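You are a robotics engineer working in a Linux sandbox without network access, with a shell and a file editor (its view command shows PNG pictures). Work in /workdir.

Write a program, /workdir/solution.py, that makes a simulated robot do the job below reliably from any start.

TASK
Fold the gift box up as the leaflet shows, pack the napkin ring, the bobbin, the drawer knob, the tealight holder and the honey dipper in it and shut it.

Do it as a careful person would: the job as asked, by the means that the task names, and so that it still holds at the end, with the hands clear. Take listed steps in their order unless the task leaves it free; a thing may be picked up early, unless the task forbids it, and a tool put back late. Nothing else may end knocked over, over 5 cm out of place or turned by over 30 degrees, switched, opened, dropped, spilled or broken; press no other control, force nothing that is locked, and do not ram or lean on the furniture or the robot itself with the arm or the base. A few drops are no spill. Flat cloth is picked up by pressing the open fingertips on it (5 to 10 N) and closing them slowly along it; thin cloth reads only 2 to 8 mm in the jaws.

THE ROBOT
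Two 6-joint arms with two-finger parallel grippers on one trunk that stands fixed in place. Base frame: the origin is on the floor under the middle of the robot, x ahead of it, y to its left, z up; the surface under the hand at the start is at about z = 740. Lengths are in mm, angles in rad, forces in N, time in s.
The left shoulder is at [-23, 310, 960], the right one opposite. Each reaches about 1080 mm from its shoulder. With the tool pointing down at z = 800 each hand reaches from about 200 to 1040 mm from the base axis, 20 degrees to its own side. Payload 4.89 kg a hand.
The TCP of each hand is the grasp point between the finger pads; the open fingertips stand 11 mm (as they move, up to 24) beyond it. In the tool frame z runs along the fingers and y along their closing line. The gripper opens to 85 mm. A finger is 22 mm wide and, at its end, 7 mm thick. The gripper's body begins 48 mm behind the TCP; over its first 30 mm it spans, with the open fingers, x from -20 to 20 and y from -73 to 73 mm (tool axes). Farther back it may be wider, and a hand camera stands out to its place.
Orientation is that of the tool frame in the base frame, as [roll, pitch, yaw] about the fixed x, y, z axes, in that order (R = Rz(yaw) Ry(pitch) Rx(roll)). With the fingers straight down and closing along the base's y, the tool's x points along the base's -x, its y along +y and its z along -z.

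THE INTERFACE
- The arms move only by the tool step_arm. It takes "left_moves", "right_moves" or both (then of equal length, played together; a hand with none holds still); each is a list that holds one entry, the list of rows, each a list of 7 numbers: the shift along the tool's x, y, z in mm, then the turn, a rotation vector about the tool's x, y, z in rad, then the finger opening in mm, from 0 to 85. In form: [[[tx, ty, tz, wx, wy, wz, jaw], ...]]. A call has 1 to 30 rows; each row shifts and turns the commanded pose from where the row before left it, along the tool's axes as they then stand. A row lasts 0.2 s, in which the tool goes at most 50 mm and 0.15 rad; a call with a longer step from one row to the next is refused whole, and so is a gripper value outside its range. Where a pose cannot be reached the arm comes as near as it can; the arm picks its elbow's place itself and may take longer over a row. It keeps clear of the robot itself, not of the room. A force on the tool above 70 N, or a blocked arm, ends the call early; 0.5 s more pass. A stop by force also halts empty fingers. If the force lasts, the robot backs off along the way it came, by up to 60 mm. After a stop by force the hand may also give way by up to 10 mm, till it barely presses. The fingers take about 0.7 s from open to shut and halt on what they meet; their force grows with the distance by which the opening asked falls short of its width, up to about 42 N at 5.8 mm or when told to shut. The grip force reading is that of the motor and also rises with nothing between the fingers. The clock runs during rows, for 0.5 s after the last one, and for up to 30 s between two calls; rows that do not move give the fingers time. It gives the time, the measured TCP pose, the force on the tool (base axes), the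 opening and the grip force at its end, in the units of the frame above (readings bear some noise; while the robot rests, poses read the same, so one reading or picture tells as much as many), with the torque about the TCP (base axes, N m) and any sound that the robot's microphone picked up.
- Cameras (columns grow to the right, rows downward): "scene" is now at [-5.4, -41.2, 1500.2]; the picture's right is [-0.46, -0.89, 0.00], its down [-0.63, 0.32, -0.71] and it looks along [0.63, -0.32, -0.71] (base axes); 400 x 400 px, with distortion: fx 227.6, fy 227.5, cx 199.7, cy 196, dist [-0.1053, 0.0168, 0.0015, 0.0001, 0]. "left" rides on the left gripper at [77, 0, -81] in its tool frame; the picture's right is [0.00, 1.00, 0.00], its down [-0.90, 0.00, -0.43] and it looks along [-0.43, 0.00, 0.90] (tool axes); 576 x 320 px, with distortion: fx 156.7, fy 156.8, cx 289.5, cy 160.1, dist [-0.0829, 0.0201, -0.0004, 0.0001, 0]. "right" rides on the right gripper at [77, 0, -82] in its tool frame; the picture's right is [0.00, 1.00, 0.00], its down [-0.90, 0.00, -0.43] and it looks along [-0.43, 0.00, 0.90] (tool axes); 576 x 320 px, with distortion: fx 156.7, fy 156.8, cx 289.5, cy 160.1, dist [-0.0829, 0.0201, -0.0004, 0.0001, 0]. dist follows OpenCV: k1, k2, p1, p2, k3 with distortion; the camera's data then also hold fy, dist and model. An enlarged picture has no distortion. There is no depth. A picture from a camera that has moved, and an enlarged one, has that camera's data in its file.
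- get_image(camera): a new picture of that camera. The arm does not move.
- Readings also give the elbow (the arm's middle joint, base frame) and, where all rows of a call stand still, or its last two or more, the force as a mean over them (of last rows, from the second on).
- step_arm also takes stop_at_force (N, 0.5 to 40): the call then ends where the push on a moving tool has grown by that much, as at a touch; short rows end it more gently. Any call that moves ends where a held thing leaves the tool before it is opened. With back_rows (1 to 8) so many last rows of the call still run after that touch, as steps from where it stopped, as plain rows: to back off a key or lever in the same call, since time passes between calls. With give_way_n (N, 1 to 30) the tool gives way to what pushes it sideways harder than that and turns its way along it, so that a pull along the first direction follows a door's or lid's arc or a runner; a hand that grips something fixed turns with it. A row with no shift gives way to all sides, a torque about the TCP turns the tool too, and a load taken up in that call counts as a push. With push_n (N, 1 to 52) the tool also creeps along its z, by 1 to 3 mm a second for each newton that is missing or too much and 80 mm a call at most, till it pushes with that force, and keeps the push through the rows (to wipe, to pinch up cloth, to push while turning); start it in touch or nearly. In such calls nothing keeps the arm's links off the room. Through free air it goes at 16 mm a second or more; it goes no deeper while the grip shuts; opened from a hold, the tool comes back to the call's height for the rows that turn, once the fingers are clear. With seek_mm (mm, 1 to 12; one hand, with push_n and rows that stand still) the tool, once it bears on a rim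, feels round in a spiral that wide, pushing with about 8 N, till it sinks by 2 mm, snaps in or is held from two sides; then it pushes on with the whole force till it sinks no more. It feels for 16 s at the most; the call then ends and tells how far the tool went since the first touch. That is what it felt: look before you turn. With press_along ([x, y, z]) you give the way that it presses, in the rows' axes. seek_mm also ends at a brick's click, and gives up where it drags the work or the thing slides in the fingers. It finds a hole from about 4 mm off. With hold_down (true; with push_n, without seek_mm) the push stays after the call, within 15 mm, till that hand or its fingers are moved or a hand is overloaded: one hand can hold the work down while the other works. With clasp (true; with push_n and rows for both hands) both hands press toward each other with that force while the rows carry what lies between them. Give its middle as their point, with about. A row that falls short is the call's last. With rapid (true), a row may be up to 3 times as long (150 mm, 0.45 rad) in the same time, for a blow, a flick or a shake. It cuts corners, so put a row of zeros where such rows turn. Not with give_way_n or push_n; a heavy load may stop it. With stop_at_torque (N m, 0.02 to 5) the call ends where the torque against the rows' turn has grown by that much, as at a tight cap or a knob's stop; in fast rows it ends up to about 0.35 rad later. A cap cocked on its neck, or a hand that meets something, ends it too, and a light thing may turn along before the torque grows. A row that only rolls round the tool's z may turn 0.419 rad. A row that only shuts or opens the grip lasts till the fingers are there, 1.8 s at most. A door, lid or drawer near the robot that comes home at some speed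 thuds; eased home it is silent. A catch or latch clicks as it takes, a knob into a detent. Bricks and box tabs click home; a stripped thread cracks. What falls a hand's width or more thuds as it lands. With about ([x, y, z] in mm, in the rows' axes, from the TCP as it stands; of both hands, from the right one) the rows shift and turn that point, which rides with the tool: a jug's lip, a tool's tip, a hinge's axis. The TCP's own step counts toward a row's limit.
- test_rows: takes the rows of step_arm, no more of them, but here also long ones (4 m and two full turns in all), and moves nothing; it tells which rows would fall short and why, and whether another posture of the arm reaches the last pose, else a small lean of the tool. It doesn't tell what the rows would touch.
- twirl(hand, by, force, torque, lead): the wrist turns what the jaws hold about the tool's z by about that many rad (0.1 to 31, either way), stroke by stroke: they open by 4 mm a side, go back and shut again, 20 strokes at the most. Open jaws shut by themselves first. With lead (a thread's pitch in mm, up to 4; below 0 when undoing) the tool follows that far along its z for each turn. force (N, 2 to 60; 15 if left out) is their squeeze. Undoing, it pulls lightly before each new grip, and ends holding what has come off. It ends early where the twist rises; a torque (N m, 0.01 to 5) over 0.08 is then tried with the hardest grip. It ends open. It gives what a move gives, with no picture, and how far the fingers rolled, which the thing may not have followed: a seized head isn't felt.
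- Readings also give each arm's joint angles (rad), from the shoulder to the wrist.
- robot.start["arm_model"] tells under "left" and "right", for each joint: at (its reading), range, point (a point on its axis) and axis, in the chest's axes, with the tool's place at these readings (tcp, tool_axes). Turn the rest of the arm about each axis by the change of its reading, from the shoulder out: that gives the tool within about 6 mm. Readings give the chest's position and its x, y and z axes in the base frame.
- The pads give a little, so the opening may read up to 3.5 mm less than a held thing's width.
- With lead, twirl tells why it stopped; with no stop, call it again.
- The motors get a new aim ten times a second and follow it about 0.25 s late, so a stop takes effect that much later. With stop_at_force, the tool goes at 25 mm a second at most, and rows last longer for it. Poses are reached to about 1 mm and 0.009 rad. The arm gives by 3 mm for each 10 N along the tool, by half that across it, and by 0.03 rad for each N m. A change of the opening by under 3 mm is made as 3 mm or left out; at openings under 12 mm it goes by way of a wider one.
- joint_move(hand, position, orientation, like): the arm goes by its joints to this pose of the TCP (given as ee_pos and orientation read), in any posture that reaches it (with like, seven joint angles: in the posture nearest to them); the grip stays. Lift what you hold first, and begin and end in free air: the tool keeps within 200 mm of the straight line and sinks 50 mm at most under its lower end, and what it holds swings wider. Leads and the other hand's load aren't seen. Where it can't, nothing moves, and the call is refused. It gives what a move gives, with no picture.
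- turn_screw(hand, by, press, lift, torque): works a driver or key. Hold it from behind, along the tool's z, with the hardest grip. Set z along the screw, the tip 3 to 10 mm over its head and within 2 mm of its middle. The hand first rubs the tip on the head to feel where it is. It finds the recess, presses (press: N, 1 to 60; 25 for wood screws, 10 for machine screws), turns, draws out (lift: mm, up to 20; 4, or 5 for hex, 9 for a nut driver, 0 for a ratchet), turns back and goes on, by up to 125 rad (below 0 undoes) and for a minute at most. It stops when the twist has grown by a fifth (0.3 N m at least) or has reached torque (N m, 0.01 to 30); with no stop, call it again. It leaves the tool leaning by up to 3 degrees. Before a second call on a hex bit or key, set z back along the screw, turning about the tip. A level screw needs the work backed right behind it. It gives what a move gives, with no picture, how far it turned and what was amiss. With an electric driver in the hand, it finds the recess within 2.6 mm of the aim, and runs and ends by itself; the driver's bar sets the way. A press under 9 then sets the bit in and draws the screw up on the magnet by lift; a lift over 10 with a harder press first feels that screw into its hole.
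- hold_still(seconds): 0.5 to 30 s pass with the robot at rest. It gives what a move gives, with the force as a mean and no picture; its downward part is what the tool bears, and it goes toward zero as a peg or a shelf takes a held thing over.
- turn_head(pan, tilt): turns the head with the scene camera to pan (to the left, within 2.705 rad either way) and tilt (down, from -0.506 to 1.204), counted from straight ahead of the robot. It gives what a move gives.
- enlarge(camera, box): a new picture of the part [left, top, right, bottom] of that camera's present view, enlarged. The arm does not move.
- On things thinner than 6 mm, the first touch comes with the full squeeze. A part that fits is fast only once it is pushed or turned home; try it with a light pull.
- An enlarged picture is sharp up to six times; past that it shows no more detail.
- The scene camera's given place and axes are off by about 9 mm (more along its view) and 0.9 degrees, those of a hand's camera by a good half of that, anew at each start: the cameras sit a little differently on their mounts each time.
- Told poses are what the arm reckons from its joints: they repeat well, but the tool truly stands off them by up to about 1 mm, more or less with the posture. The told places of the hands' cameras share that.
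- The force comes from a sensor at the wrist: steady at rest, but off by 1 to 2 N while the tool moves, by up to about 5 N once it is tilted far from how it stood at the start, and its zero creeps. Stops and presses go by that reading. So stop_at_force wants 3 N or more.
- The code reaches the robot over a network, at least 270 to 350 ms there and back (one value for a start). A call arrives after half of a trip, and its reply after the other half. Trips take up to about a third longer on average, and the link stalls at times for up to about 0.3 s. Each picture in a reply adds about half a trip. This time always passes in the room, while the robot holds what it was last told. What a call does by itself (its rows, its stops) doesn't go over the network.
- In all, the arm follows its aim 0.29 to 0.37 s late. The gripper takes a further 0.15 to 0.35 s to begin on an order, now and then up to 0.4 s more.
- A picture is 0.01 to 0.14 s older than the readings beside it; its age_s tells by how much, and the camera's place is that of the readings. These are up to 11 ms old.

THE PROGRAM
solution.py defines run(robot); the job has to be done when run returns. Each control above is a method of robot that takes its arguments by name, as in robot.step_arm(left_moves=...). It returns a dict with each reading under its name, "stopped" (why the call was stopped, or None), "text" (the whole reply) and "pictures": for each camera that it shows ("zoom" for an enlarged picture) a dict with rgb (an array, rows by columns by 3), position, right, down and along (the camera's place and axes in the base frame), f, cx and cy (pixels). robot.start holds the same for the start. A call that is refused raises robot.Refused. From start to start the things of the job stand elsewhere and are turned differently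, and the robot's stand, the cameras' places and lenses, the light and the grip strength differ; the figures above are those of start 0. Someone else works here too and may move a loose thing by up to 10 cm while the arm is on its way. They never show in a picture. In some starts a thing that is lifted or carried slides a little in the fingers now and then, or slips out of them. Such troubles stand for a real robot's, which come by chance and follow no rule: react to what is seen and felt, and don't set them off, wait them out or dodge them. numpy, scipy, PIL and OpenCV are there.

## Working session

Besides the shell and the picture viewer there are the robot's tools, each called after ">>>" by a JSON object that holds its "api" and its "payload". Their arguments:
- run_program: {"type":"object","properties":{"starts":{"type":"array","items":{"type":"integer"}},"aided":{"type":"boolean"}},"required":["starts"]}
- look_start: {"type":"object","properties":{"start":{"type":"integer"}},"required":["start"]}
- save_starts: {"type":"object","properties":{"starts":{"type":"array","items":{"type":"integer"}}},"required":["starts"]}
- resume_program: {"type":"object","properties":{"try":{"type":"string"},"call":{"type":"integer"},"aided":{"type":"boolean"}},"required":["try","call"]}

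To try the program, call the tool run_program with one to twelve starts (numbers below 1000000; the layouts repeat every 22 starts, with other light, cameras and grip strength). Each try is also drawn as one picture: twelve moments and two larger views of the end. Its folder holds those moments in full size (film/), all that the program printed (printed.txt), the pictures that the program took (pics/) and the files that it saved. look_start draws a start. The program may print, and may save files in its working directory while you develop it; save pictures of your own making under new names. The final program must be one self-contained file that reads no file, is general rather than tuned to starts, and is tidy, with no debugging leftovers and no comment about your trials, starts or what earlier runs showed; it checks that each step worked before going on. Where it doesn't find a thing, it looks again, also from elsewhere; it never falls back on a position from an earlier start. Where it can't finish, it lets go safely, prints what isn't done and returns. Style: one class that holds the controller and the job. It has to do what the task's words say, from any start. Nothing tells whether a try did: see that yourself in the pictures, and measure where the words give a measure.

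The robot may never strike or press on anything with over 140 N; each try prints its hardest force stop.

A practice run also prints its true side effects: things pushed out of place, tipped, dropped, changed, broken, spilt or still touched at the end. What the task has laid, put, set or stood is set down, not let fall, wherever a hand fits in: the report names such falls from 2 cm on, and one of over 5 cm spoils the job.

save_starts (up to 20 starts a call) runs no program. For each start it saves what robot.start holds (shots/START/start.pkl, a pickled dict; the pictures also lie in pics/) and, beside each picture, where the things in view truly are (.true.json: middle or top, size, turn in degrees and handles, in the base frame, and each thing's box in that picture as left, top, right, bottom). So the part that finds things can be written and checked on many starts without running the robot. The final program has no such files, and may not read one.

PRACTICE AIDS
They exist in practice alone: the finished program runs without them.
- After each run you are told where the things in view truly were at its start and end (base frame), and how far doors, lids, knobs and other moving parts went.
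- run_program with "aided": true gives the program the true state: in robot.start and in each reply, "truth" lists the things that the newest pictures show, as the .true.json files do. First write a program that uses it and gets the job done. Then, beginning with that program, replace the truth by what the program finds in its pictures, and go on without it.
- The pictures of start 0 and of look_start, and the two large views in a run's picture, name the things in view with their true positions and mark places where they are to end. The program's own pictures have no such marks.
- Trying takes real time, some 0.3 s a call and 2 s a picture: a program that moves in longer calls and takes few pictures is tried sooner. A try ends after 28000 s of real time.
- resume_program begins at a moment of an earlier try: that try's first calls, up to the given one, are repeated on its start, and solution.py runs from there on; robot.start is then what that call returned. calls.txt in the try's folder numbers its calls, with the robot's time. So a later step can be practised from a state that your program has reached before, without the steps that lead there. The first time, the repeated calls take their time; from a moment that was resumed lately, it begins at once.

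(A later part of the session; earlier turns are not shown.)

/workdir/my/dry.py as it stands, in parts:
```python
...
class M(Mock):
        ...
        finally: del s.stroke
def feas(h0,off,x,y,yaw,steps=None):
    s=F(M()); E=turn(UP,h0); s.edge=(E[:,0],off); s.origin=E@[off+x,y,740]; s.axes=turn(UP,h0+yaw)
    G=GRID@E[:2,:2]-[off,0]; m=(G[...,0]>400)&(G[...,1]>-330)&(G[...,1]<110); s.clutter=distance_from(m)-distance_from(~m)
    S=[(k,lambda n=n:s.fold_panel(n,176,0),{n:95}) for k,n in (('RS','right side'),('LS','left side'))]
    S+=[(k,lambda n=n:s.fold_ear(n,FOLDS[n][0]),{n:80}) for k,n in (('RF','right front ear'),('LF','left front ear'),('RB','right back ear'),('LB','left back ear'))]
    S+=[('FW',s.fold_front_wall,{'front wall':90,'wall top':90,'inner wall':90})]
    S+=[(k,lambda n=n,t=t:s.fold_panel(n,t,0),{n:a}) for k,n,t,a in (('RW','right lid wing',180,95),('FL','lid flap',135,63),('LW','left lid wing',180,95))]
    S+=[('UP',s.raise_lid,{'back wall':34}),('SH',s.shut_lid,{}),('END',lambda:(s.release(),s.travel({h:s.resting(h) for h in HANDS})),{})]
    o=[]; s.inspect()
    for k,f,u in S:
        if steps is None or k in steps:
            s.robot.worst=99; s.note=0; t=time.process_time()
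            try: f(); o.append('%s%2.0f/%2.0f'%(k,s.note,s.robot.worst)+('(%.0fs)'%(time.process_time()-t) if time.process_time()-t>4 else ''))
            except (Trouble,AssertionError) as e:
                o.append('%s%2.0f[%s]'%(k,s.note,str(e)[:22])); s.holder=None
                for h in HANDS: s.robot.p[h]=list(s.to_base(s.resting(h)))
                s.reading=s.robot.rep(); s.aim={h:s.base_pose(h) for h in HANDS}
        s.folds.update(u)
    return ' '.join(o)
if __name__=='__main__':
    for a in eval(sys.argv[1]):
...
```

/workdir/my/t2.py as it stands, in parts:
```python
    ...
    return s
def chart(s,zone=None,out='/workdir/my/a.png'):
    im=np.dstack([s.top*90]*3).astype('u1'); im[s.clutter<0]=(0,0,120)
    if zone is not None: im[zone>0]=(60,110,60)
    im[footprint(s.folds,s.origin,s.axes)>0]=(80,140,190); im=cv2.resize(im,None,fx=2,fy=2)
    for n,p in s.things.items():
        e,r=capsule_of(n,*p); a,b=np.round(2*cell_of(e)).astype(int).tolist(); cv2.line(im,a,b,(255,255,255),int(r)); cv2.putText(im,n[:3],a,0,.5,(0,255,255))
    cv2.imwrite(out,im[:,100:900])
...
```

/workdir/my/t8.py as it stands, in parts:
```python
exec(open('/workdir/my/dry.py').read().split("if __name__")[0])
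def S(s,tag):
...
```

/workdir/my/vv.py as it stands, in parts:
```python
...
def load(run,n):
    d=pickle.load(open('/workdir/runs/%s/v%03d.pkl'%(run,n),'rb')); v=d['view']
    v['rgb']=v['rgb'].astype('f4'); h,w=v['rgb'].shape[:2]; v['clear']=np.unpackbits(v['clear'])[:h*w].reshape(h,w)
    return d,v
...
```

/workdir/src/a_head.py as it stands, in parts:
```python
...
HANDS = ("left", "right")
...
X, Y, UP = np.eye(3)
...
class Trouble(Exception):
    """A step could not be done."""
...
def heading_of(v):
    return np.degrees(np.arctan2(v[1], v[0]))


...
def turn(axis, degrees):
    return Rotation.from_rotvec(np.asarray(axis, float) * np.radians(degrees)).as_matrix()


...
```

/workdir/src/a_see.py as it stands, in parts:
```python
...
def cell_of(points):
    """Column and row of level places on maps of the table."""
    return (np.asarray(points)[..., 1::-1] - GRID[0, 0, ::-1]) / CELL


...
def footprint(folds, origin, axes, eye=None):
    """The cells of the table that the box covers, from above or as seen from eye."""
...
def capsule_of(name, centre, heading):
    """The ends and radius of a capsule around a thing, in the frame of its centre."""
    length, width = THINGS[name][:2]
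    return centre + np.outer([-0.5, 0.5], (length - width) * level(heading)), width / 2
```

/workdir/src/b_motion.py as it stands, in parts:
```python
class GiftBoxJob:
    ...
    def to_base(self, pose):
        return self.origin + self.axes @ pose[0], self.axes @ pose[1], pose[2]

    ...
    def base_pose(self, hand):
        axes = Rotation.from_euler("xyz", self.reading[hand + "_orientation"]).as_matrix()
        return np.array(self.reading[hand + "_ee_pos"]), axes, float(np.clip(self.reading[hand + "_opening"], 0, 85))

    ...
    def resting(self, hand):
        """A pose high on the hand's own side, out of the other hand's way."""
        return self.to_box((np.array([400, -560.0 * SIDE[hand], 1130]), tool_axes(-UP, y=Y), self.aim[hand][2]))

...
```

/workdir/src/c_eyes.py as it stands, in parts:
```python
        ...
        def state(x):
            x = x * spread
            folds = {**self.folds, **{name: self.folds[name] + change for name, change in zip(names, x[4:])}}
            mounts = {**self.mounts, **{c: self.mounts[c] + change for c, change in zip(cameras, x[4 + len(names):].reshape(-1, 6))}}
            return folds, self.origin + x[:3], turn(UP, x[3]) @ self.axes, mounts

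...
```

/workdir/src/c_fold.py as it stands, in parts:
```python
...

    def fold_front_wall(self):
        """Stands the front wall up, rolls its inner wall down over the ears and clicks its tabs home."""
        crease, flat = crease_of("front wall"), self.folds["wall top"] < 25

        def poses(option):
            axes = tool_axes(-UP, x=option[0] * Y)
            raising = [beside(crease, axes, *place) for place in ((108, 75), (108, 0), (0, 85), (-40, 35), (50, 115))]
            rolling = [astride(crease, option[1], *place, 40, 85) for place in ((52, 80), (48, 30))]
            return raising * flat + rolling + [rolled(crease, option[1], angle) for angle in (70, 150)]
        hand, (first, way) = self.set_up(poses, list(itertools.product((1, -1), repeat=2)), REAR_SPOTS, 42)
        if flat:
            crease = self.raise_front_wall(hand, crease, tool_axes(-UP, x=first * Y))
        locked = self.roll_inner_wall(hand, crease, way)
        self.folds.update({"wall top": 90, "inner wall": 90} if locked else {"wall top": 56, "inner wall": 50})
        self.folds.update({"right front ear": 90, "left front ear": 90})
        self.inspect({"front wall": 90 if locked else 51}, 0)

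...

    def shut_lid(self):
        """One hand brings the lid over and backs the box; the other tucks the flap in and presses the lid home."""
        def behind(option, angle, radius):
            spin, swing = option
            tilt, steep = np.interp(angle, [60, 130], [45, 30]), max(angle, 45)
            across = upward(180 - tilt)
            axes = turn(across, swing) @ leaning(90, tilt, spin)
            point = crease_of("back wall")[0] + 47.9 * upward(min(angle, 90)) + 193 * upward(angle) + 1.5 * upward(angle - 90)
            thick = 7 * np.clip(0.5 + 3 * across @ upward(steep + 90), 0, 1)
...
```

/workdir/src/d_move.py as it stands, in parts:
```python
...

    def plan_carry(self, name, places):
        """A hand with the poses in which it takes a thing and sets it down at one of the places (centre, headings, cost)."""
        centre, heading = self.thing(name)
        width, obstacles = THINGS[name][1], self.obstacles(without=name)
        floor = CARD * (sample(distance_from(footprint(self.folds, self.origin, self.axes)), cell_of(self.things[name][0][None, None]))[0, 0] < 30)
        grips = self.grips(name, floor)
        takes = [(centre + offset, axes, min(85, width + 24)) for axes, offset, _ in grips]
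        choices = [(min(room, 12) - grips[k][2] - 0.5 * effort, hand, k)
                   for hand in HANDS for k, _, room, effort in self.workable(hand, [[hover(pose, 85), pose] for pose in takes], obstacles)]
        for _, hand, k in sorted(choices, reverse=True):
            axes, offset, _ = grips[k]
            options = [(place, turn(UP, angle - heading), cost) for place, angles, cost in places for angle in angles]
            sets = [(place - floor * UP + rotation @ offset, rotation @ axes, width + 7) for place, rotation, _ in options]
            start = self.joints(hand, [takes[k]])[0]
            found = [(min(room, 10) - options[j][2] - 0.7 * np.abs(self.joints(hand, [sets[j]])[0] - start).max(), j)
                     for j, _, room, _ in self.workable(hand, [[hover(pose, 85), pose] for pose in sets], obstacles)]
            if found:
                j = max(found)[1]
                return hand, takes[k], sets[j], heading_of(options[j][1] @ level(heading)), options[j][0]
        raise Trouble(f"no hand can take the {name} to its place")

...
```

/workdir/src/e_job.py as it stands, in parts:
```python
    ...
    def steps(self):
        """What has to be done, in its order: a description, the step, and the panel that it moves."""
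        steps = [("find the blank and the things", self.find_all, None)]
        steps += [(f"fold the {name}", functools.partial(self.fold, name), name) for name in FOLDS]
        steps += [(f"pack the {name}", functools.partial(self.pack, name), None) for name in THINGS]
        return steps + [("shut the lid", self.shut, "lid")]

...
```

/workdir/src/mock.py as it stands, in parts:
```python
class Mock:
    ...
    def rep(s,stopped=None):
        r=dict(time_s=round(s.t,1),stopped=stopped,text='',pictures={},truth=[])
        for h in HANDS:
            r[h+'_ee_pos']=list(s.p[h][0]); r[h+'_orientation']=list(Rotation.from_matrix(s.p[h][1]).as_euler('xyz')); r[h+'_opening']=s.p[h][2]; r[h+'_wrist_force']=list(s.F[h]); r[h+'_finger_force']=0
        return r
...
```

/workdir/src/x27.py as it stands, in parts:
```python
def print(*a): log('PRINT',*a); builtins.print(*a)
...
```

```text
truly, at the end (base frame, mm): gift box middle [638.0, 350.0, 741.0], turned 70.0 degrees; napkin ring middle [820.0, 63.0, 751.0], turned -53.0 degrees; gift box inside top [636.0, 350.0, 743.0], turned 70.0 degrees; bobbin middle [1044.0, 350.0, 752.0], turned -20.0 degrees; drawer knob middle [915.0, 237.0, 752.0], turned -138.0 degrees; tealight holder middle [900.0, 130.0, 751.0], turned -2.0 degrees; honey dipper middle [934.0, 364.0, 751.0], turned -155.0 degrees; gift box right lid wing middle [442.0, 539.0, 741.0], turned to 0.0 degrees (shut 90.0, open 0.0); gift box lid middle [407.0, 434.0, 741.0], turned to 0.0 degrees (shut 90.0, open 0.0); gift box lid flap middle [298.0, 474.0, 741.0], turned to 0.0 degrees (shut 90.0, open 0.0); gift box right back ear middle [562.0, 506.0, 741.0], turned to 0.0 degrees (shut 90.0, open 0.0); gift box back wall middle [520.0, 393.0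, 741.0], turned to -0.0 degrees (shut 90.0, open 0.0)
truly, parts that move: gift box back wall turns from 90 (shut) to 0 (open) degrees: -0 at the start, -0 to -0 on the way, -0 at the end; gift box lid turns from 90 (shut) to 0 (open) degrees: 0 at the start, 0 to 0 on the way, 0 at the end; gift box left back ear turns from 90 (shut) to 0 (open) degrees: 0 at the start, 0 to 0 on the way, 0 at the end; gift box left lid wing turns from 90 (shut) to 0 (open) degrees: 0 at the start, 0 to 0 on the way, 0 at the end; gift box right back ear turns from 90 (shut) to 0 (open) degrees: 0 at the start, 0 to 0 on the way, 0 at the end; gift box right lid wing turns from 90 (shut) to 0 (open) degrees: 0 at the start, 0 to 0 on the way, 0 at the end; gift box left side turns from 90 (shut) to 0 (open) degrees: 0 at the start, 0 to 0 on the way, 0 at the end; gift box lid flap turns from 90 (shut) to 0 (open) degrees: 0 at the start, 0 to 0 on the way, 0 at the end
The box is folded, packed and shut.

start 12: the program ran to its end; ended at 47 s after 26 calls; force stops 0; side effects: none; picture: runs/073_start12/film.png
truly, at the start (base frame, mm): gift box middle [692.0, 354.0, 741.0], turned 82.0 degrees; napkin ring middle [913.0, 176.0, 751.0], turned -137.0 degrees; gift box inside top [691.0, 354.0, 743.0], turned 82.0 degrees; bobbin middle [1064.0, 129.0, 752.0], turned 169.0 degrees; drawer knob middle [1000.0, 214.0, 752.0], turned -65.0 degrees; tealight holder middle [770.0, 136.0, 751.0], turned -68.0 degrees; honey dipper middle [847.0, 30.0, 751.0], turned 84.0 degrees; gift box back wall middle [568.0, 371.0, 741.0], turned to -0.0 degrees (shut 90.0, open 0.0); gift box lid middle [448.0, 388.0, 741.0], turned to 0.0 degrees (shut 90.0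, open 0.0); gift box left back ear middle [552.0, 252.0, 741.0], turned to 0.0 degrees (shut 90.0, open 0.0); gift box left lid wing middle [430.0, 279.0, 741.0], turned to 0.0 degrees (shut 90.0, open 0.0); gift box right back ear middle [585.0, 491.0, 741.0], turned to 0.0 degrees (shut 90.0, open 0.0); gift box right lid wing middle [460.0, 498.0, 741.0], turned to 0.0 degrees (shut 90.0, open 0.0); gift box lid flap middle [334.0, 404.0, 741.0], turned to 0.0 degrees (shut 90.0, open 0.0); gift box left side middle [676.0, 235.0, 741.0], turned to 0.0 degrees (shut 90.0, open 0.0); gift box right side middle [709.0, 474.0, 741.0], turned to 0.0 degrees (shut 90.0, open 0.0)
truly, at the end (base frame, mm): gift box middle [692.0, 354.0, 741.0], turned 82.0 degrees; napkin ring middle [913.0, 176.0, 751.0], turned -137.0 degrees; gift box inside top [691.0, 354.0, 743.0], turned 82.0 degrees; bobbin middle [1064.0, 129.0, 752.0], turned 169.0 degrees; drawer knob middle [1000.0, 214.0, 752.0], turned -65.0 degrees; tealight holder middle [770.0, 136.0, 751.0], turned -68.0 degrees; honey dipper middle [847.0, 30.0, 751.0], turned 84.0 degrees; gift box right lid wing middle [460.0, 498.0, 741.0], turned to 0.0 degrees (shut 90.0, open 0.0); gift box lid flap middle [334.0, 404.0, 741.0], turned to 0.0 degrees (shut 90.0, open 0.0); gift box lid middle [448.0, 388.0, 741.0], turned to 0.0 degrees (shut 90.0, open 0.0); gift box right back ear middle [585.0, 491.0, 741.0], turned to 0.0 degrees (shut 90.0, open 0.0)
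truly, parts that move: gift box back wall turns from 90 (shut) to 0 (open) degrees: -0 at the start, -0 to -0 on the way, -0 at the end; gift box lid turns from 90 (shut) to 0 (open) degrees: 0 at the start, 0 to 0 on the way, 0 at the end; gift box left back ear turns from 90 (shut) to 0 (open) degrees: 0 at the start, 0 to 0 on the way, 0 at the end; gift box left lid wing turns from 90 (shut) to 0 (open) degrees: 0 at the start, 0 to 0 on the way, 0 at the end; gift box right back ear turns from 90 (shut) to 0 (open) degrees: 0 at the start, 0 to 0 on the way, 0 at the end; gift box right lid wing turns from 90 (shut) to 0 (open) degrees: 0 at the start, 0 to 0 on the way, 0 at the end; gift box lid flap turns from 90 (shut) to 0 (open) degrees: 0 at the start, 0 to 0 on the way, 0 at the end; gift box left side turns from 90 (shut) to 0 (open) degrees: 0 at the start, 0 to 0 on the way, 0 at the end
The box is folded, packed and shut.

start 13: the program ran to its end; ended at 50 s after 26 calls; force stops 0; side effects: none; picture: runs/073_start13/film.png
truly, at the start (base frame, mm): gift box middle [781.0, 449.0, 741.0], turned 50.0 degrees; napkin ring middle [1017.0, 197.0, 751.0], turned 178.0 degrees; gift box inside top [779.0, 450.0, 743.0], turned 50.0 degrees; bobbin middle [850.0, 183.0, 752.0], turned -176.0 degrees; drawer knob middle [933.0, 96.0, 752.0], turned -35.0 degrees; tealight holder middle [929.0, 225.0, 751.0], turned 41.0 degrees; honey dipper middle [732.0, 158.0, 751.0], turned -172.0 degrees; gift box left lid wing middle [518.0, 524.0, 741.0], turned to 0.0 degrees (shut 90.0, open 0.0); gift box left back ear middle [607.0, 437.0, 741.0], turned to 0.0 degrees (shut 90.0, open 0.0); gift box lid middle [592.0, 607.0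, 741.0], turned to 0.0 degrees (shut 90.0, open 0.0); gift box back wall middle [684.0, 530.0, 741.0], turned to -0.0 degrees (shut 90.0, open 0.0); gift box left side middle [703.0, 356.0, 741.0], turned to 0.0 degrees (shut 90.0, open 0.0); gift box lid flap middle [503.0, 681.0, 741.0], turned to 0.0 degrees (shut 90.0, open 0.0); gift box right lid wing middle [660.0, 694.0, 741.0], turned to 0.0 degrees (shut 90.0, open 0.0); gift box right back ear middle [762.0, 622.0, 741.0], turned to 0.0 degrees (shut 90.0, open 0.0); gift box left front ear middle [801.0, 275.0, 741.0], turned to -0.0 degrees (shut 90.0, open 0.0)
truly, at the end (base frame, mm): gift box middle [781.0, 449.0, 741.0], turned 50.0 degrees; napkin ring middle [1017.0, 197.0, 751.0], turned 178.0 degrees; gift box inside top [779.0, 450.0, 743.0], turned 50.0 degrees; bobbin middle [850.0, 183.0, 752.0], turned -176.0 degrees; drawer knob middle [933.0, 96.0, 752.0], turned -35.0 degrees; tealight holder middle [929.0, 225.0, 751.0], turned 41.0 degrees; honey dipper middle [732.0, 158.0, 751.0], turned -172.0 degrees; gift box left lid wing middle [518.0, 524.0, 741.0], turned to 0.0 degrees (shut 90.0, open 0.0); gift box lid flap middle [503.0, 681.0, 741.0], turned to 0.0 degrees (shut 90.0, open 0.0); gift box lid middle [592.0, 607.0, 741.0], turned to 0.0 degrees (shut 90.0, open 0.0)
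truly, parts that move: gift box left lid wing turns from 90 (shut) to 0 (open) degrees: 0 at the start, 0 to 0 on the way, 0 at the end; gift box left back ear turns from 90 (shut) to 0 (open) degrees: 0 at the start, 0 to 0 on the way, 0 at the end; gift box lid turns from 90 (shut) to 0 (open) degrees: 0 at the start, 0 to 0 on the way, 0 at the end; gift box back wall turns from 90 (shut) to 0 (open) degrees: -0 at the start, -0 to -0 on the way, -0 at the end; gift box left side turns from 90 (shut) to 0 (open) degrees: 0 at the start, 0 to 0 on the way, 0 at the end; gift box lid flap turns from 90 (shut) to 0 (open) degrees: 0 at the start, 0 to 0 on the way, 0 at the end; gift box right lid wing turns from 90 (shut) to 0 (open) degrees: 0 at the start, 0 to 0 on the way, 0 at the end; gift box right back ear turns from 90 (shut) to 0 (open) degrees: 0 at the start, 0 to 0 on the way, 0 at the end
The box is folded, packed and shut.

start 14: the program ran to its end; ended at 53 s after 27 calls; force stops 0; side effects: none; picture: runs/073_start14/film.png
truly, at the start (base frame, mm): gift box middle [633.0, 432.0, 741.0], turned 60.0 degrees; napkin ring middle [1027.0, 235.0, 751.0], turned -63.0 degrees; gift box inside top [632.0, 433.0, 743.0], turned 60.0 degrees; bobbin middle [885.0, 328.0, 752.0], turned -61.0 degrees; drawer knob middle [873.0, 232.0, 752.0], turned -9.0 degrees; tealight holder middle [970.0, 123.0, 751.0], turned -143.0 degrees; honey dipper middle [828.0, 108.0, 751.0], turned -54.0 degrees; gift box left back ear middle [465.0, 390.0, 741.0], turned to 0.0 degrees (shut 90.0, open 0.0); gift box left lid wing middle [362.0, 461.0, 741.0], turned to 0.0 degrees (shut 90.0, open 0.0); gift box back wall middle [524.0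, 495.0, 741.0], turned to -0.0 degrees (shut 90.0, open 0.0); gift box lid middle [420.0, 555.0, 741.0], turned to 0.0 degrees (shut 90.0, open 0.0); gift box left side middle [573.0, 328.0, 741.0], turned to 0.0 degrees (shut 90.0, open 0.0); gift box lid flap middle [319.0, 613.0, 741.0], turned to 0.0 degrees (shut 90.0, open 0.0); gift box right back ear middle [585.0, 599.0, 741.0], turned to 0.0 degrees (shut 90.0, open 0.0); gift box right lid wing middle [472.0, 653.0, 741.0], turned to 0.0 degrees (shut 90.0, open 0.0); gift box left front ear middle [684.0, 264.0, 741.0], turned to -0.0 degrees (shut 90.0, open 0.0)
truly, at the end (base frame, mm): gift box middle [633.0, 432.0, 741.0], turned 60.0 degrees; napkin ring middle [1027.0, 235.0, 751.0], turned -63.0 degrees; gift box inside top [632.0, 433.0, 743.0], turned 60.0 degrees; bobbin middle [885.0, 328.0, 752.0], turned -61.0 degrees; drawer knob middle [873.0, 232.0, 752.0], turned -9.0 degrees; tealight holder middle [970.0, 123.0, 751.0], turned -143.0 degrees; honey dipper middle [828.0, 108.0, 751.0], turned -54.0 degrees; gift box lid middle [420.0, 555.0, 741.0], turned to 0.0 degrees (shut 90.0, open 0.0); gift box lid flap middle [319.0, 613.0, 741.0], turned to 0.0 degrees (shut 90.0, open 0.0); gift box left lid wing middle [362.0, 461.0, 741.0], turned to 0.0 degrees (shut 90.0, open 0.0); gift box right lid wing middle [472.0, 653.0, 741.0], turned to 0.0 degrees (shut 90.0, open 0.0); gift box back wall middle [524.0, 495.0, 741.0], turned to -0.0 degrees (shut 90.0, open 0.0); gift box left back ear middle [465.0, 390.0, 741.0], turned to 0.0 degrees (shut 90.0, open 0.0); gift box right back ear middle [585.0, 599.0, 741.0], turned to 0.0 degrees (shut 90.0, open 0.0)
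truly, parts that move: gift box left back ear turns from 90 (shut) to 0 (open) degrees: 0 at the start, 0 to 0 on the way, 0 at the end; gift box left lid wing turns from 90 (shut) to 0 (open) degrees: 0 at the start, 0 to 0 on the way, 0 at the end; gift box back wall turns from 90 (shut) to 0 (open) degrees: -0 at the start, -0 to -0 on the way, -0 at the end; gift box lid turns from 90 (shut) to 0 (open) degrees: 0 at the start, 0 to 0 on the way, 0 at the end; gift box left side turns from 90 (shut) to 0 (open) degrees: 0 at the start, 0 to 0 on the way, 0 at the end; gift box lid flap turns from 90 (shut) to 0 (open) degrees: 0 at the start, 0 to 0 on the way, 0 at the end; gift box right back ear turns from 90 (shut) to 0 (open) degrees: 0 at the start, 0 to 0 on the way, 0 at the end; gift box right lid wing turns from 90 (shut) to 0 (open) degrees: 0 at the start, 0 to 0 on the way, 0 at the end
The box is folded, packed and shut.

start 17: the program ran to its end; ended at 50 s after 26 calls; force stops 0; side effects: none; picture: runs/073_start17/film.png
truly, at the start (base frame, mm): gift box middle [662.0, 376.0, 742.0], turned 51.0 degrees; napkin ring middle [960.0, 247.0, 751.0], turned 22.0 degrees; gift box inside top [661.0, 377.0, 743.0], turned 51.0 degrees; bobbin middle [921.0, 340.0, 752.0], turned 7.0 degrees; drawer knob middle [1027.0, 325.0, 752.0], turned -66.0 degrees; tealight holder middle [728.0, 102.0, 751.0], turned 20.0 degrees; honey dipper middle [893.0, 103.0, 751.0], turned -42.0 degrees; gift box back wall middle [564.0, 455.0, 742.0], turned to -0.1 degrees (shut 90.0, open 0.0); gift box left front ear middle [686.0, 202.0, 742.0], turned to -0.0 degrees (shut 90.0, open 0.0); gift box left back ear middle [489.0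, 360.0, 742.0], turned to -0.0 degrees (shut 90.0, open 0.0); gift box right back ear middle [639.0, 548.0, 742.0], turned to -0.0 degrees (shut 90.0, open 0.0); gift box lid middle [469.0, 530.0, 741.0], turned to 0.1 degrees (shut 90.0, open 0.0); gift box left side middle [587.0, 282.0, 742.0], turned to -0.0 degrees (shut 90.0, open 0.0); gift box right side middle [737.0, 470.0, 742.0], turned to -0.0 degrees (shut 90.0, open 0.0); gift box left lid wing middle [398.0, 445.0, 741.0], turned to 0.0 degrees (shut 90.0, open 0.0); gift box right lid wing middle [536.0, 618.0, 741.0], turned to 0.0 degrees (shut 90.0, open 0.0)
truly, at the end (base frame, mm): gift box middle [662.0, 376.0, 742.0], turned 51.0 degrees; napkin ring middle [960.0, 247.0, 751.0], turned 22.0 degrees; gift box inside top [661.0, 377.0, 743.0], turned 51.0 degrees; bobbin middle [921.0, 340.0, 752.0], turned 7.0 degrees; drawer knob middle [1027.0, 325.0, 752.0], turned -66.0 degrees; tealight holder middle [728.0, 102.0, 751.0], turned 20.0 degrees; honey dipper middle [893.0, 103.0, 751.0], turned -42.0 degrees; gift box lid flap middle [379.0, 602.0, 741.0], turned to -0.0 degrees (shut 90.0, open 0.0); gift box lid middle [469.0, 530.0, 741.0], turned to 0.1 degrees (shut 90.0, open 0.0); gift box left lid wing middle [398.0, 445.0, 741.0], turned to 0.0 degrees (shut 90.0, open 0.0); gift box right lid wing middle [536.0, 618.0, 741.0], turned to 0.0 degrees (shut 90.0, open 0.0); gift box back wall middle [564.0, 455.0, 742.0], turned to -0.1 degrees (shut 90.0, open 0.0); gift box left back ear middle [489.0, 360.0, 742.0], turned to -0.0 degrees (shut 90.0, open 0.0)
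truly, parts that move: gift box back wall turns from 90 (shut) to 0 (open) degrees: -0.1 at the start, -0.1 to -0.1 on the way, -0.1 at the end; gift box left front ear turns from 90 (shut) to 0 (open) degrees: -0 at the start, -0 to -0 on the way, -0 at the end; gift box left back ear turns from 90 (shut) to 0 (open) degrees: -0 at the start, -0 to -0 on the way, -0 at the end; gift box right back ear turns from 90 (shut) to 0 (open) degrees: -0 at the start, -0 to -0 on the way, -0 at the end; gift box lid turns from 90 (shut) to 0 (open) degrees: 0.1 at the start, 0.1 to 0.1 on the way, 0.1 at the end; gift box left side turns from 90 (shut) to 0 (open) degrees: -0 at the start, -0 to -0 on the way, -0 at the end; gift box right side turns from 90 (shut) to 0 (open) degrees: -0 at the start, -0 to -0 on the way, -0 at the end; gift box left lid wing turns from 90 (shut) to 0 (open) degrees: 0 at the start, 0 to 0 on the way, 0 at the end
The box is folded, packed and shut.

start 18: the program ran to its end; ended at 50 s after 26 calls; force stops 0; side effects: none; picture: runs/073_start18/film.png
truly, at the start (base frame, mm): gift box middle [618.0, 467.0, 742.0], turned 20.0 degrees; napkin ring middle [702.0, 125.0, 751.0], turned 5.0 degrees; gift box inside top [618.0, 469.0, 743.0], turned 20.0 degrees; bobbin middle [884.0, 40.0, 752.0], turned -78.0 degrees; drawer knob middle [1004.0, 130.0, 752.0], turned -110.0 degrees; tealight holder middle [934.0, 199.0, 751.0], turned 149.0 degrees; honey dipper middle [867.0, 348.0, 751.0], turned 51.0 degrees; gift box left side middle [505.0, 426.0, 742.0], turned to -0.0 degrees (shut 90.0, open 0.0); gift box left front ear middle [548.0, 306.0, 742.0], turned to -0.0 degrees (shut 90.0, open 0.0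); gift box front wall middle [661.0, 349.0, 742.0], turned to -0.0 degrees (shut 90.0, open 0.0); gift box wall top middle [670.0, 323.0, 742.0], turned to 0.0 degrees (shut 90.0, open 0.0); gift box inner wall middle [679.0, 298.0, 742.0], turned to 0.0 degrees (shut 90.0, open 0.0); gift box left back ear middle [463.0, 544.0, 742.0], turned to -0.0 degrees (shut 90.0, open 0.0); gift box back wall middle [576.0, 585.0, 742.0], turned to -0.1 degrees (shut 90.0, open 0.0); gift box right side middle [732.0, 508.0, 742.0], turned to -0.0 degrees (shut 90.0, open 0.0); gift box right front ear middle [775.0, 388.0, 742.0], turned to -0.0 degrees (shut 90.0, open 0.0)
truly, at the end (base frame, mm): gift box middle [618.0, 467.0, 742.0], turned 20.0 degrees; napkin ring middle [702.0, 125.0, 751.0], turned 5.0 degrees; gift box inside top [618.0, 469.0, 743.0], turned 20.0 degrees; bobbin middle [884.0, 40.0, 752.0], turned -78.0 degrees; drawer knob middle [1004.0, 130.0, 752.0], turned -110.0 degrees; tealight holder middle [934.0, 199.0, 751.0], turned 149.0 degrees; honey dipper middle [867.0, 348.0, 751.0], turned 51.0 degrees; gift box left back ear middle [463.0, 544.0, 742.0], turned to -0.0 degrees (shut 90.0, open 0.0); gift box left lid wing middle [430.0, 664.0, 741.0], turned to 0.0 degrees (shut 90.0, open 0.0); gift box left side middle [505.0, 426.0, 742.0], turned to -0.0 degrees (shut 90.0, open 0.0); gift box back wall middle [576.0, 585.0, 742.0], turned to -0.1 degrees (shut 90.0, open 0.0); gift box lid middle [535.0, 699.0, 741.0], turned to 0.1 degrees (shut 90.0, open 0.0)
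truly, parts that move: gift box left side turns from 90 (shut) to 0 (open) degrees: -0 at the start, -0 to -0 on the way, -0 at the end; gift box left front ear turns from 90 (shut) to 0 (open) degrees: -0 at the start, -0 to -0 on the way, -0 at the end; gift box front wall turns from 90 (shut) to 0 (open) degrees: -0 at the start, -0 to -0 on the way, -0 at the end; gift box wall top turns from 90 (shut) to 0 (open) degrees: 0 at the start, 0 to 0 on the way, 0 at the end; gift box inner wall turns from 90 (shut) to 0 (open) degrees: 0 at the start, 0 to 0 on the way, 0 at the end; gift box left back ear turns from 90 (shut) to 0 (open) degrees: -0 at the start, -0 to -0 on the way, -0 at the end; gift box back wall turns from 90 (shut) to 0 (open) degrees: -0.1 at the start, -0.1 to -0.1 on the way, -0.1 at the end; gift box right side turns from 90 (shut) to 0 (open) degrees: -0 at the start, -0 to -0 on the way, -0 at the end
The box is folded, packed and shut.

start 20: the program ran to its end; ended at 50 s after 26 calls; force stops 0; side effects: none; picture: runs/073_start20/film.png
truly, at the start (base frame, mm): gift box middle [651.0, 327.0, 741.0], turned 57.0 degrees; napkin ring middle [866.0, 177.0, 751.0], turned -148.0 degrees; gift box inside top [650.0, 328.0, 743.0], turned 57.0 degrees; bobbin middle [923.0, 125.0, 752.0], turned 67.0 degrees; drawer knob middle [1064.0, 164.0, 752.0], turned -166.0 degrees; tealight holder middle [972.0, 196.0, 751.0], turned -174.0 degrees; honey dipper middle [1055.0, 273.0, 751.0], turned -29.0 degrees; gift box lid middle [445.0, 462.0, 741.0], turned to 0.0 degrees (shut 90.0, open 0.0); gift box back wall middle [546.0, 396.0, 741.0], turned to -0.0 degrees (shut 90.0, open 0.0); gift box left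 lid wing middle [382.0, 371.0, 741.0], turned to 0.0 degrees (shut 90.0, open 0.0); gift box left back ear middle [480.0, 295.0, 741.0], turned to 0.0 degrees (shut 90.0, open 0.0); gift box right lid wing middle [503.0, 557.0, 741.0], turned to 0.0 degrees (shut 90.0, open 0.0); gift box lid flap middle [348.0, 526.0, 741.0], turned to 0.0 degrees (shut 90.0, open 0.0); gift box right back ear middle [613.0, 497.0, 741.0], turned to 0.0 degrees (shut 90.0, open 0.0); gift box left side middle [585.0, 226.0, 741.0], turned to 0.0 degrees (shut 90.0, open 0.0); gift box right side middle [717.0, 428.0, 741.0], turned to 0.0 degrees (shut 90.0, open 0.0)
truly, at the end (base frame, mm): gift box middle [651.0, 327.0, 741.0], turned 57.0 degrees; napkin ring middle [866.0, 177.0, 751.0], turned -148.0 degrees; gift box inside top [650.0, 328.0, 743.0], turned 57.0 degrees; bobbin middle [923.0, 125.0, 752.0], turned 67.0 degrees; drawer knob middle [1064.0, 164.0, 752.0], turned -166.0 degrees; tealight holder middle [972.0, 196.0, 751.0], turned -174.0 degrees; honey dipper middle [1055.0, 273.0, 751.0], turned -29.0 degrees; gift box lid flap middle [348.0, 526.0, 741.0], turned to 0.0 degrees (shut 90.0, open 0.0); gift box right lid wing middle [503.0, 557.0, 741.0], turned to 0.0 degrees (shut 90.0, open 0.0); gift box lid middle [445.0, 462.0, 741.0], turned to 0.0 degrees (shut 90.0, open 0.0); gift box left lid wing middle [382.0, 371.0, 741.0], turned to 0.0 degrees (shut 90.0, open 0.0); gift box back wall middle [546.0, 396.0, 741.0], turned to -0.0 degrees (shut 90.0, open 0.0); gift box right back ear middle [613.0, 497.0, 741.0], turned to 0.0 degrees (shut 90.0, open 0.0)
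truly, parts that move: gift box lid turns from 90 (shut) to 0 (open) degrees: 0 at the start, 0 to 0 on the way, 0 at the end; gift box back wall turns from 90 (shut) to 0 (open) degrees: -0 at the start, -0 to -0 on the way, -0 at the end; gift box left lid wing turns from 90 (shut) to 0 (open) degrees: 0 at the start, 0 to 0 on the way, 0 at the end; gift box left back ear turns from 90 (shut) to 0 (open) degrees: 0 at the start, 0 to 0 on the way, 0 at the end; gift box right lid wing turns from 90 (shut) to 0 (open) degrees: 0 at the start, 0 to 0 on the way, 0 at the end; gift box lid flap turns from 90 (shut) to 0 (open) degrees: 0 at the start, 0 to 0 on the way, 0 at the end; gift box right back ear turns from 90 (shut) to 0 (open) degrees: 0 at the start, 0 to 0 on the way, 0 at the end; gift box left side turns from 90 (shut) to 0 (open) degrees: 0 at the start, 0 to 0 on the way, 0 at the end
The box is folded, packed and shut.

start 21: the program ran to its end; ended at 47 s after 26 calls; force stops 0; side effects: none; picture: runs/073_start21/film.png
truly, at the start (base frame, mm): gift box middle [703.0, 302.0, 741.0], turned 33.0 degrees; napkin ring middle [835.0, 62.0, 751.0], turned -70.0 degrees; gift box inside top [702.0, 303.0, 743.0], turned 33.0 degrees; bobbin middle [1040.0, 184.0, 752.0], turned 117.0 degrees; drawer knob middle [972.0, 322.0, 752.0], turned 37.0 degrees; tealight holder middle [908.0, 397.0, 751.0], turned 89.0 degrees; honey dipper middle [949.0, 127.0, 751.0], turned -150.0 degrees; gift box lid middle [569.0, 509.0, 741.0], turned to 0.0 degrees (shut 90.0, open 0.0); gift box right lid wing middle [660.0, 572.0, 741.0], turned to 0.0 degrees (shut 90.0, open 0.0); gift box back wall middle [634.0, 408.0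, 741.0], turned to -0.0 degrees (shut 90.0, open 0.0); gift box right back ear middle [736.0, 473.0, 741.0], turned to 0.0 degrees (shut 90.0, open 0.0); gift box lid flap middle [506.0, 606.0, 741.0], turned to 0.0 degrees (shut 90.0, open 0.0); gift box left lid wing middle [474.0, 451.0, 741.0], turned to 0.0 degrees (shut 90.0, open 0.0); gift box left back ear middle [533.0, 342.0, 741.0], turned to 0.0 degrees (shut 90.0, open 0.0); gift box left front ear middle [670.0, 130.0, 741.0], turned to -0.0 degrees (shut 90.0, open 0.0); gift box right side middle [804.0, 368.0, 741.0], turned to 0.0 degrees (shut 90.0, open 0.0)
truly, at the end (base frame, mm): gift box middle [703.0, 302.0, 741.0], turned 33.0 degrees; napkin ring middle [835.0, 62.0, 751.0], turned -70.0 degrees; gift box inside top [702.0, 303.0, 743.0], turned 33.0 degrees; bobbin middle [1040.0, 184.0, 752.0], turned 117.0 degrees; drawer knob middle [972.0, 322.0, 752.0], turned 37.0 degrees; tealight holder middle [908.0, 397.0, 751.0], turned 89.0 degrees; honey dipper middle [949.0, 127.0, 751.0], turned -150.0 degrees; gift box lid flap middle [506.0, 606.0, 741.0], turned to 0.0 degrees (shut 90.0, open 0.0); gift box left lid wing middle [474.0, 451.0, 741.0], turned to 0.0 degrees (shut 90.0, open 0.0); gift box lid middle [569.0, 509.0, 741.0], turned to 0.0 degrees (shut 90.0, open 0.0)
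truly, parts that move: gift box lid turns from 90 (shut) to 0 (open) degrees: 0 at the start, 0 to 0 on the way, 0 at the end; gift box right lid wing turns from 90 (shut) to 0 (open) degrees: 0 at the start, 0 to 0 on the way, 0 at the end; gift box back wall turns from 90 (shut) to 0 (open) degrees: -0 at the start, -0 to -0 on the way, -0 at the end; gift box right back ear turns from 90 (shut) to 0 (open) degrees: 0 at the start, 0 to 0 on the way, 0 at the end; gift box lid flap turns from 90 (shut) to 0 (open) degrees: 0 at the start, 0 to 0 on the way, 0 at the end; gift box left lid wing turns from 90 (shut) to 0 (open) degrees: 0 at the start, 0 to 0 on the way, 0 at the end; gift box left back ear turns from 90 (shut) to 0 (open) degrees: 0 at the start, 0 to 0 on the way, 0 at the end; gift box left front ear turns from 90 (shut) to 0 (open) degrees: -0 at the start, -0 to -0 on the way, -0 at the end
The box is folded, packed and shut.

start 3: the program ran to its end; ended at 50 s after 26 calls; force stops 0; side effects: none; picture: runs/073_start3/film.png
truly, at the start (base frame, mm): gift box middle [753.0, 306.0, 741.0], turned 39.0 degrees; napkin ring middle [921.0, 231.0, 754.0], turned 8.0 degrees; gift box inside top [752.0, 308.0, 743.0], turned 39.0 degrees; bobbin middle [955.0, 328.0, 752.0], turned 171.0 degrees; drawer knob middle [951.0, 115.0, 752.0], turned -108.0 degrees; tealight holder middle [1038.0, 282.0, 751.0], turned 34.0 degrees; honey dipper middle [774.0, 54.0, 751.0], turned 35.0 degrees; gift box lid middle [599.0, 499.0, 741.0], turned to 0.0 degrees (shut 90.0, open 0.0); gift box back wall middle [674.0, 405.0, 741.0], turned to -0.0 degrees (shut 90.0, open 0.0); gift box right lid wing middle [683.0,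 571.0, 741.0], turned to 0.0 degrees (shut 90.0, open 0.0); gift box left lid wing middle [510.0, 432.0, 741.0], turned to 0.0 degrees (shut 90.0, open 0.0); gift box right back ear middle [768.0, 479.0, 741.0], turned to 0.0 degrees (shut 90.0, open 0.0); gift box left back ear middle [580.0, 329.0, 741.0], turned to 0.0 degrees (shut 90.0, open 0.0); gift box lid flap middle [526.0, 589.0, 741.0], turned to 0.0 degrees (shut 90.0, open 0.0); gift box right side middle [847.0, 382.0, 741.0], turned to 0.0 degrees (shut 90.0, open 0.0); gift box left side middle [658.0, 231.0, 741.0], turned to 0.0 degrees (shut 90.0, open 0.0)
truly, at the end (base frame, mm): gift box middle [753.0, 306.0, 741.0], turned 39.0 degrees; napkin ring middle [921.0, 231.0, 754.0], turned 8.0 degrees; gift box inside top [752.0, 308.0, 743.0], turned 39.0 degrees; bobbin middle [955.0, 328.0, 752.0], turned 171.0 degrees; drawer knob middle [951.0, 115.0, 752.0], turned -108.0 degrees; tealight holder middle [1038.0, 282.0, 751.0], turned 34.0 degrees; honey dipper middle [774.0, 54.0, 751.0], turned 35.0 degrees; gift box lid flap middle [526.0, 589.0, 741.0], turned to 0.0 degrees (shut 90.0, open 0.0); gift box left lid wing middle [510.0, 432.0, 741.0], turned to 0.0 degrees (shut 90.0, open 0.0); gift box lid middle [599.0, 499.0, 741.0], turned to 0.0 degrees (shut 90.0, open 0.0)
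truly, parts that move: gift box lid turns from 90 (shut) to 0 (open) degrees: 0 at the start, 0 to 0 on the way, 0 at the end; gift box back wall turns from 90 (shut) to 0 (open) degrees: -0 at the start, -0 to -0 on the way, -0 at the end; gift box right lid wing turns from 90 (shut) to 0 (open) degrees: 0 at the start, 0 to 0 on the way, 0 at the end; gift box left lid wing turns from 90 (shut) to 0 (open) degrees: 0 at the start, 0 to 0 on the way, 0 at the end; gift box right back ear turns from 90 (shut) to 0 (open) degrees: 0 at the start, 0 to 0 on the way, 0 at the end; gift box left back ear turns from 90 (shut) to 0 (open) degrees: 0 at the start, 0 to 0 on the way, 0 at the end; gift box lid flap turns from 90 (shut) to 0 (open) degrees: 0 at the start, 0 to 0 on the way, 0 at the end; gift box right side turns from 90 (shut) to 0 (open) degrees: 0 at the start, 0 to 0 on the way, 0 at the end
The box is folded, packed and shut.
```

```bash
cd /workdir/runs; for d in 073*; do echo -n "$d "; grep -E "^things|found|Trying|FAILED" $d/log.txt | sed -E "s/array//g; s/[(),']//g; s/  +/ /g; s/\[ /[/g; s/ #.* d\[/ d[/" | tr '\n' ' ' | cut -c1-260; echo; done
cat > /workdir/my/dry2.py <<'EOF'
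"""Dry run of the whole job from a surveyed state."""
exec(open('/workdir/my/dry.py').read().split("def feas")[0])
import pickle,glob
class J(F):
    noise=0
    def refind(s,name,views,reach=45): return 0
    def find_things(s,names,views=()): raise Trouble('lost')
    def is_holding(s,hand): return True
    def carry(s,name,places): s.o.append('c'+name[0]); super().carry(name,places)
    def drag_blank(s,shift):
        s.o.append('D%.0f'%np.linalg.norm(shift)); super().drag_blank(shift)
        s.origin=s.origin+s.noise*np.r_[s.rng.normal(size=2)*0.08*np.linalg.norm(shift),0]; s.axes=turn(UP,s.noise*s.rng.normal()*np.linalg.norm(shift)/30)@s.axes
    def swing_blank(s,p,a): s.o.append('S%.0f'%a); super().swing_blank(p,a)
    def inspect(s,guesses=(),y=80):
        super().inspect(guesses,y)
        for n in guesses:
            if 'ear' in n and s.folds[n]>0: s.folds[n]=80
def dry(run,seed=0):
    fs=sorted(glob.glob('/workdir/runs/%s/s0*.pkl'%run)); d=pickle.load(open(fs[1],'rb'))
    s=J(M()); s.o=[]; s.rng=np.random.default_rng(seed); s.noise=seed>0
    for k in ('origin','axes','edge','things'): setattr(s,k,d[k])
    s.origin=np.r_[s.origin[:2],740]
    s.top=np.unpackbits(d['top'])[:d['clutter'].size].reshape(d['clutter'].shape)>0; s.clutter=d['clutter'].astype('f4')
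    for h in HANDS: s.robot.p[h]=list(s.to_base(s.resting(h)))
    s.reading=s.robot.rep(); s.aim={h:s.base_pose(h) for h in HANDS}
    for desc,step,panel in s.steps()[1:]:
        s.robot.worst=99; s.note=99; t=time.process_time(); k=''.join(w[0] for w in desc.split()[2:]).upper()
        try:
            ok=step()
            if s.note<12 or s.robot.worst<8 or not ok or time.process_time()-t>6: s.o.append('%s%s%.0f/%.0f(%.0fs)'%(k,'' if ok else '!',s.note,s.robot.worst,time.process_time()-t))
        except (Trouble,AssertionError) as e:
            s.o.append('%s[%s]'%(k,str(e)[:40])); s.holder=None
            if panel: s.folds[panel]={'back wall':34,'lid flap':63}.get(panel,90)
            if panel=='front wall': s.folds.update({'wall top':90,'inner wall':90})
            for h in HANDS: s.robot.p[h]=list(s.to_base(s.resting(h)))
            s.reading=s.robot.rep(); s.aim={h:s.base_pose(h) for h in HANDS}
        if k=='RS': n,o=s.edge; s.o.append('| depth %.0f along %.0f skew %.0f |'%(s.origin@n-o,s.origin@np.cross(UP,n),heading_of(s.axes[:,0])-heading_of(n)))
    return 'edge %.1f %.0f '%(heading_of(s.edge[0]),s.edge[1])+' '.join(s.o)+' t=%.0f'%s.robot.t
if __name__=='__main__':
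    for a in sys.argv[2:]:
        for seed in eval(sys.argv[1]): print(a,seed,dry(a,seed),flush=True)
EOF
cd /workdir/my; python3 dry2.py "[0]" 073_start{3,6,7,8,11,12} > /tmp/a.txt 2>&1 & cd /workdir/my; python3 dry2.py "[0]" 073_start{13,14,17,18,20,21} > /tmp/b.txt 2>&1; wait; cat /tmp/a.txt /tmp/b.txt
```

```text
073_start11 things [0.6 0.7 1. 0.9 0.9] d[0.8 -0.5] -0.1   found honey [-2.4 -0.1] tealig [0. -0.5] napkin [1.8 -2.2] bobbin [-1.8 0.2] drawer [0.5 -1.5] 

073_start12 things [0.8 0.7 0.9 1.4 0.9] d[0.5 -0.1] -0.1   found honey [-2.4 2.2] tealig [-0.4 0.1] napkin [-0.6 -0.2] bobbin [-0.4 0.1] drawer [1.4 -0.6] 

073_start13 things [0.8 0.8 1. 0.9 1.2] d[0.9 -0.4] -0.1   found honey [-1. -1.8] tealig [-0.4 0.4] napkin [0.5 -0.5] bobbin [1.4 5.4] drawer [1.7 -2.4] 

073_start14 things [0.8 1. 0.8 0.4 0.9] d[-0. -0.1] 0.0   found honey [-0.6 0.5] tealig [-1. -1.5] napkin [-2.4 0.6] bobbin [-0.2 0. ] drawer [0.9 -0.4] 

073_start17 things [0.8 0.9 0.8 0.5 0.8] d[0.6 0.1] 0.0   found honey [0. 1.5] tealig [0. 1.] napkin [0.2 0.6] bobbin [-1.8 0. ] drawer [2.1 0.4] 

073_start18 things [1. 0.6 0.9 0.7 0.9] d[-0.9 -0.6] 0.1   found honey [-2.1 4.3] tealig [1.6 1.1] napkin [0.8 0.5] bobbin [0.6 -0.4] drawer [2.5 -0.8] 

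073_start20 things [0.8 0.5 0.9 0.7 0.9] d[-0.3 0.7] -0.1   found honey [1.1 0.4] tealig [0.9 0.6] napkin [0.8 0.5] bobbin [2.1 -1. ] drawer [3. 0.] 

073_start21 things [0.6 0.8 1.1 0.9 1.2] d[1.1 -0.2] -0.1   found honey [-2.2 1.3] tealig [-2.2 0.2] napkin [-0.5 0.7] bobbin [0.4 0.6] drawer [-0.2 -1.2] 

073_start3 things [0.7 0.7 0.3 0.5 0.9] d[0.9 0.8] -0.1   found honey [-1.7 0.9] tealig [-0.8 -0.2] napkin [-1.3 -1.2] bobbin [-0.1 -0.3] drawer [0.9 -0.9] 

073_start6 things [0.7 0.9 1.2 0.6 1. ] d[0.1 1.1] -0.1   found honey [-1.2 -1.9] tealig [0.2 0.5] napkin [-0.4 0.1] bobbin [0.4 0.2] drawer [5. 1.1] 

073_start7 things [0.5 0.6 1. 0.9 0.8] d[0.6 0.2] -0.1   found honey [-0.3 1.4] tealig [0. 0.5] napkin [-0.7 1.1] bobbin [-1.8 1.8] drawer [0.8 1.7] 

073_start8 things [0.8 1. 0.7 0.5 1.3] d[1.5 1.8] -0.1   found honey [-2.4 1.1] tealig [-0.8 -2.5] napkin [-0.6 -1.6] bobbin [-0.9 -0.6] drawer [1.5 -3.8] 

073_start3 0 edge 45.0 520 cn ch D147 S6 | depth 88 along -245 skew 0 | ch ct cn cb cd t=584
073_start6 0 edge 45.0 520 D180 S19 | depth 88 along -241 skew -0 | ch ct cn cb cd L[the two hands find no room to shut the l] t=512
073_start7 0 edge 45.0 520 ch D126 S9 | depth 88 along -245 skew -0 | ch ct cn cb cd t=566
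073_start8 0 edge 45.0 520 D156 S7 | depth 88 along -221 skew -0 | ch HD[no hand can take the honey dipper to its] ct cn cb cd ch L[no hand can take the honey dipper to its] t=486
073_start11 0 edge 45.0 514 ch D31 S-24 | depth 93 along -249 skew 1 | FW[('right', array([ 0.49408532,         na] ch ct cn cb cd t=540
073_start12 0 edge 45.0 514 ct S-24 RS[neither hand can work there] | depth 226 along -239 skew 37 | ct D35 S-24 D44 S-13 ch ct cn cb cd t=576
073_start13 0 edge 45.0 520 ch cb D235 S-5 | depth 88 along -236 skew 0 | ch ct cn cb cd t=584
073_start14 0 edge 45.0 518 ch D108 S-15 | depth 88 along -232 skew 0 | ch ct cn cb cd t=566
073_start17 0 edge 45.0 518 ct D98 S-6 | depth 88 along -224 skew -0 | ch ct cn cb cd t=562
073_start18 0 edge 45.0 524 cn D162 S24 | depth 90 along -212 skew -1 | ch ct cn cb cd t=572
073_start20 0 edge 45.0 520 D26 S-12 | depth 88 along -236 skew -0 | ch ct cn cb cd t=546
073_start21 0 edge 45.0 568 D49 S12 | depth 88 along -244 skew 0 | ch ct cn cb cd t=562
```

```bash
cd /workdir/my; cat > t9.py <<'EOF'
exec(open('/workdir/my/dry2.py').read().split("if __name__")[0])
np.set_printoptions(precision=2,suppress=True,linewidth=200)
def chart(s,zone=None):
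    im=np.dstack([s.top*90]*3).astype('u1'); im[s.clutter<0]=(0,0,120)
    im[footprint(s.folds,s.origin,s.axes)>0]=(80,140,190); im=cv2.resize(im,None,fx=2,fy=2)
    for n,p in s.things.items():
        e,r=capsule_of(n,*p); a,b=np.round(2*cell_of(e)).astype(int).tolist(); cv2.line(im,a,b,(255,255,255),int(r)); cv2.putText(im,n[:3],a,0,.5,(0,255,255))
    return im[50:,400:1000]
ims=[]
def wrap(name):
    f=getattr(J,name)
    def g(s,*a):
        try: return f(s,*a)
        except (Trouble,AssertionError):
            if not getattr(s,'drawn',0): ims.append(chart(s)); s.drawn=1; pickle.dump({k:v for k,v in s.__dict__.items() if k!='robot'},open('/tmp/st%d.pkl'%len(ims),'wb'))
            raise
    setattr(J,name,g)
for n in ('shut_lid','plan_carry','swing_blank','fold_front_wall'): wrap(n)
for a in sys.argv[1:]: print(dry(a))
cv2.imwrite('/workdir/my/a.png',cv2.resize(np.hstack(ims),None,fx=.7,fy=.7))
EOF
python3 t9.py 073_start{6,8,12}
```

```text
edge 45.0 520 D180 S19 | depth 88 along -241 skew -0 | ch ct cn cb cd L[the two hands find no room to shut the l] t=512
edge 45.0 520 D156 S7 | depth 88 along -221 skew -0 | ch HD[no hand can take the honey dipper to its] ct cn cb cd ch L[no hand can take the honey dipper to its] t=486
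edge 45.0 514 ct S-24 RS[neither hand can work there] | depth 226 along -239 skew 37 | ct D35 S-24 D44 S-13 ch ct cn cb cd t=576
```

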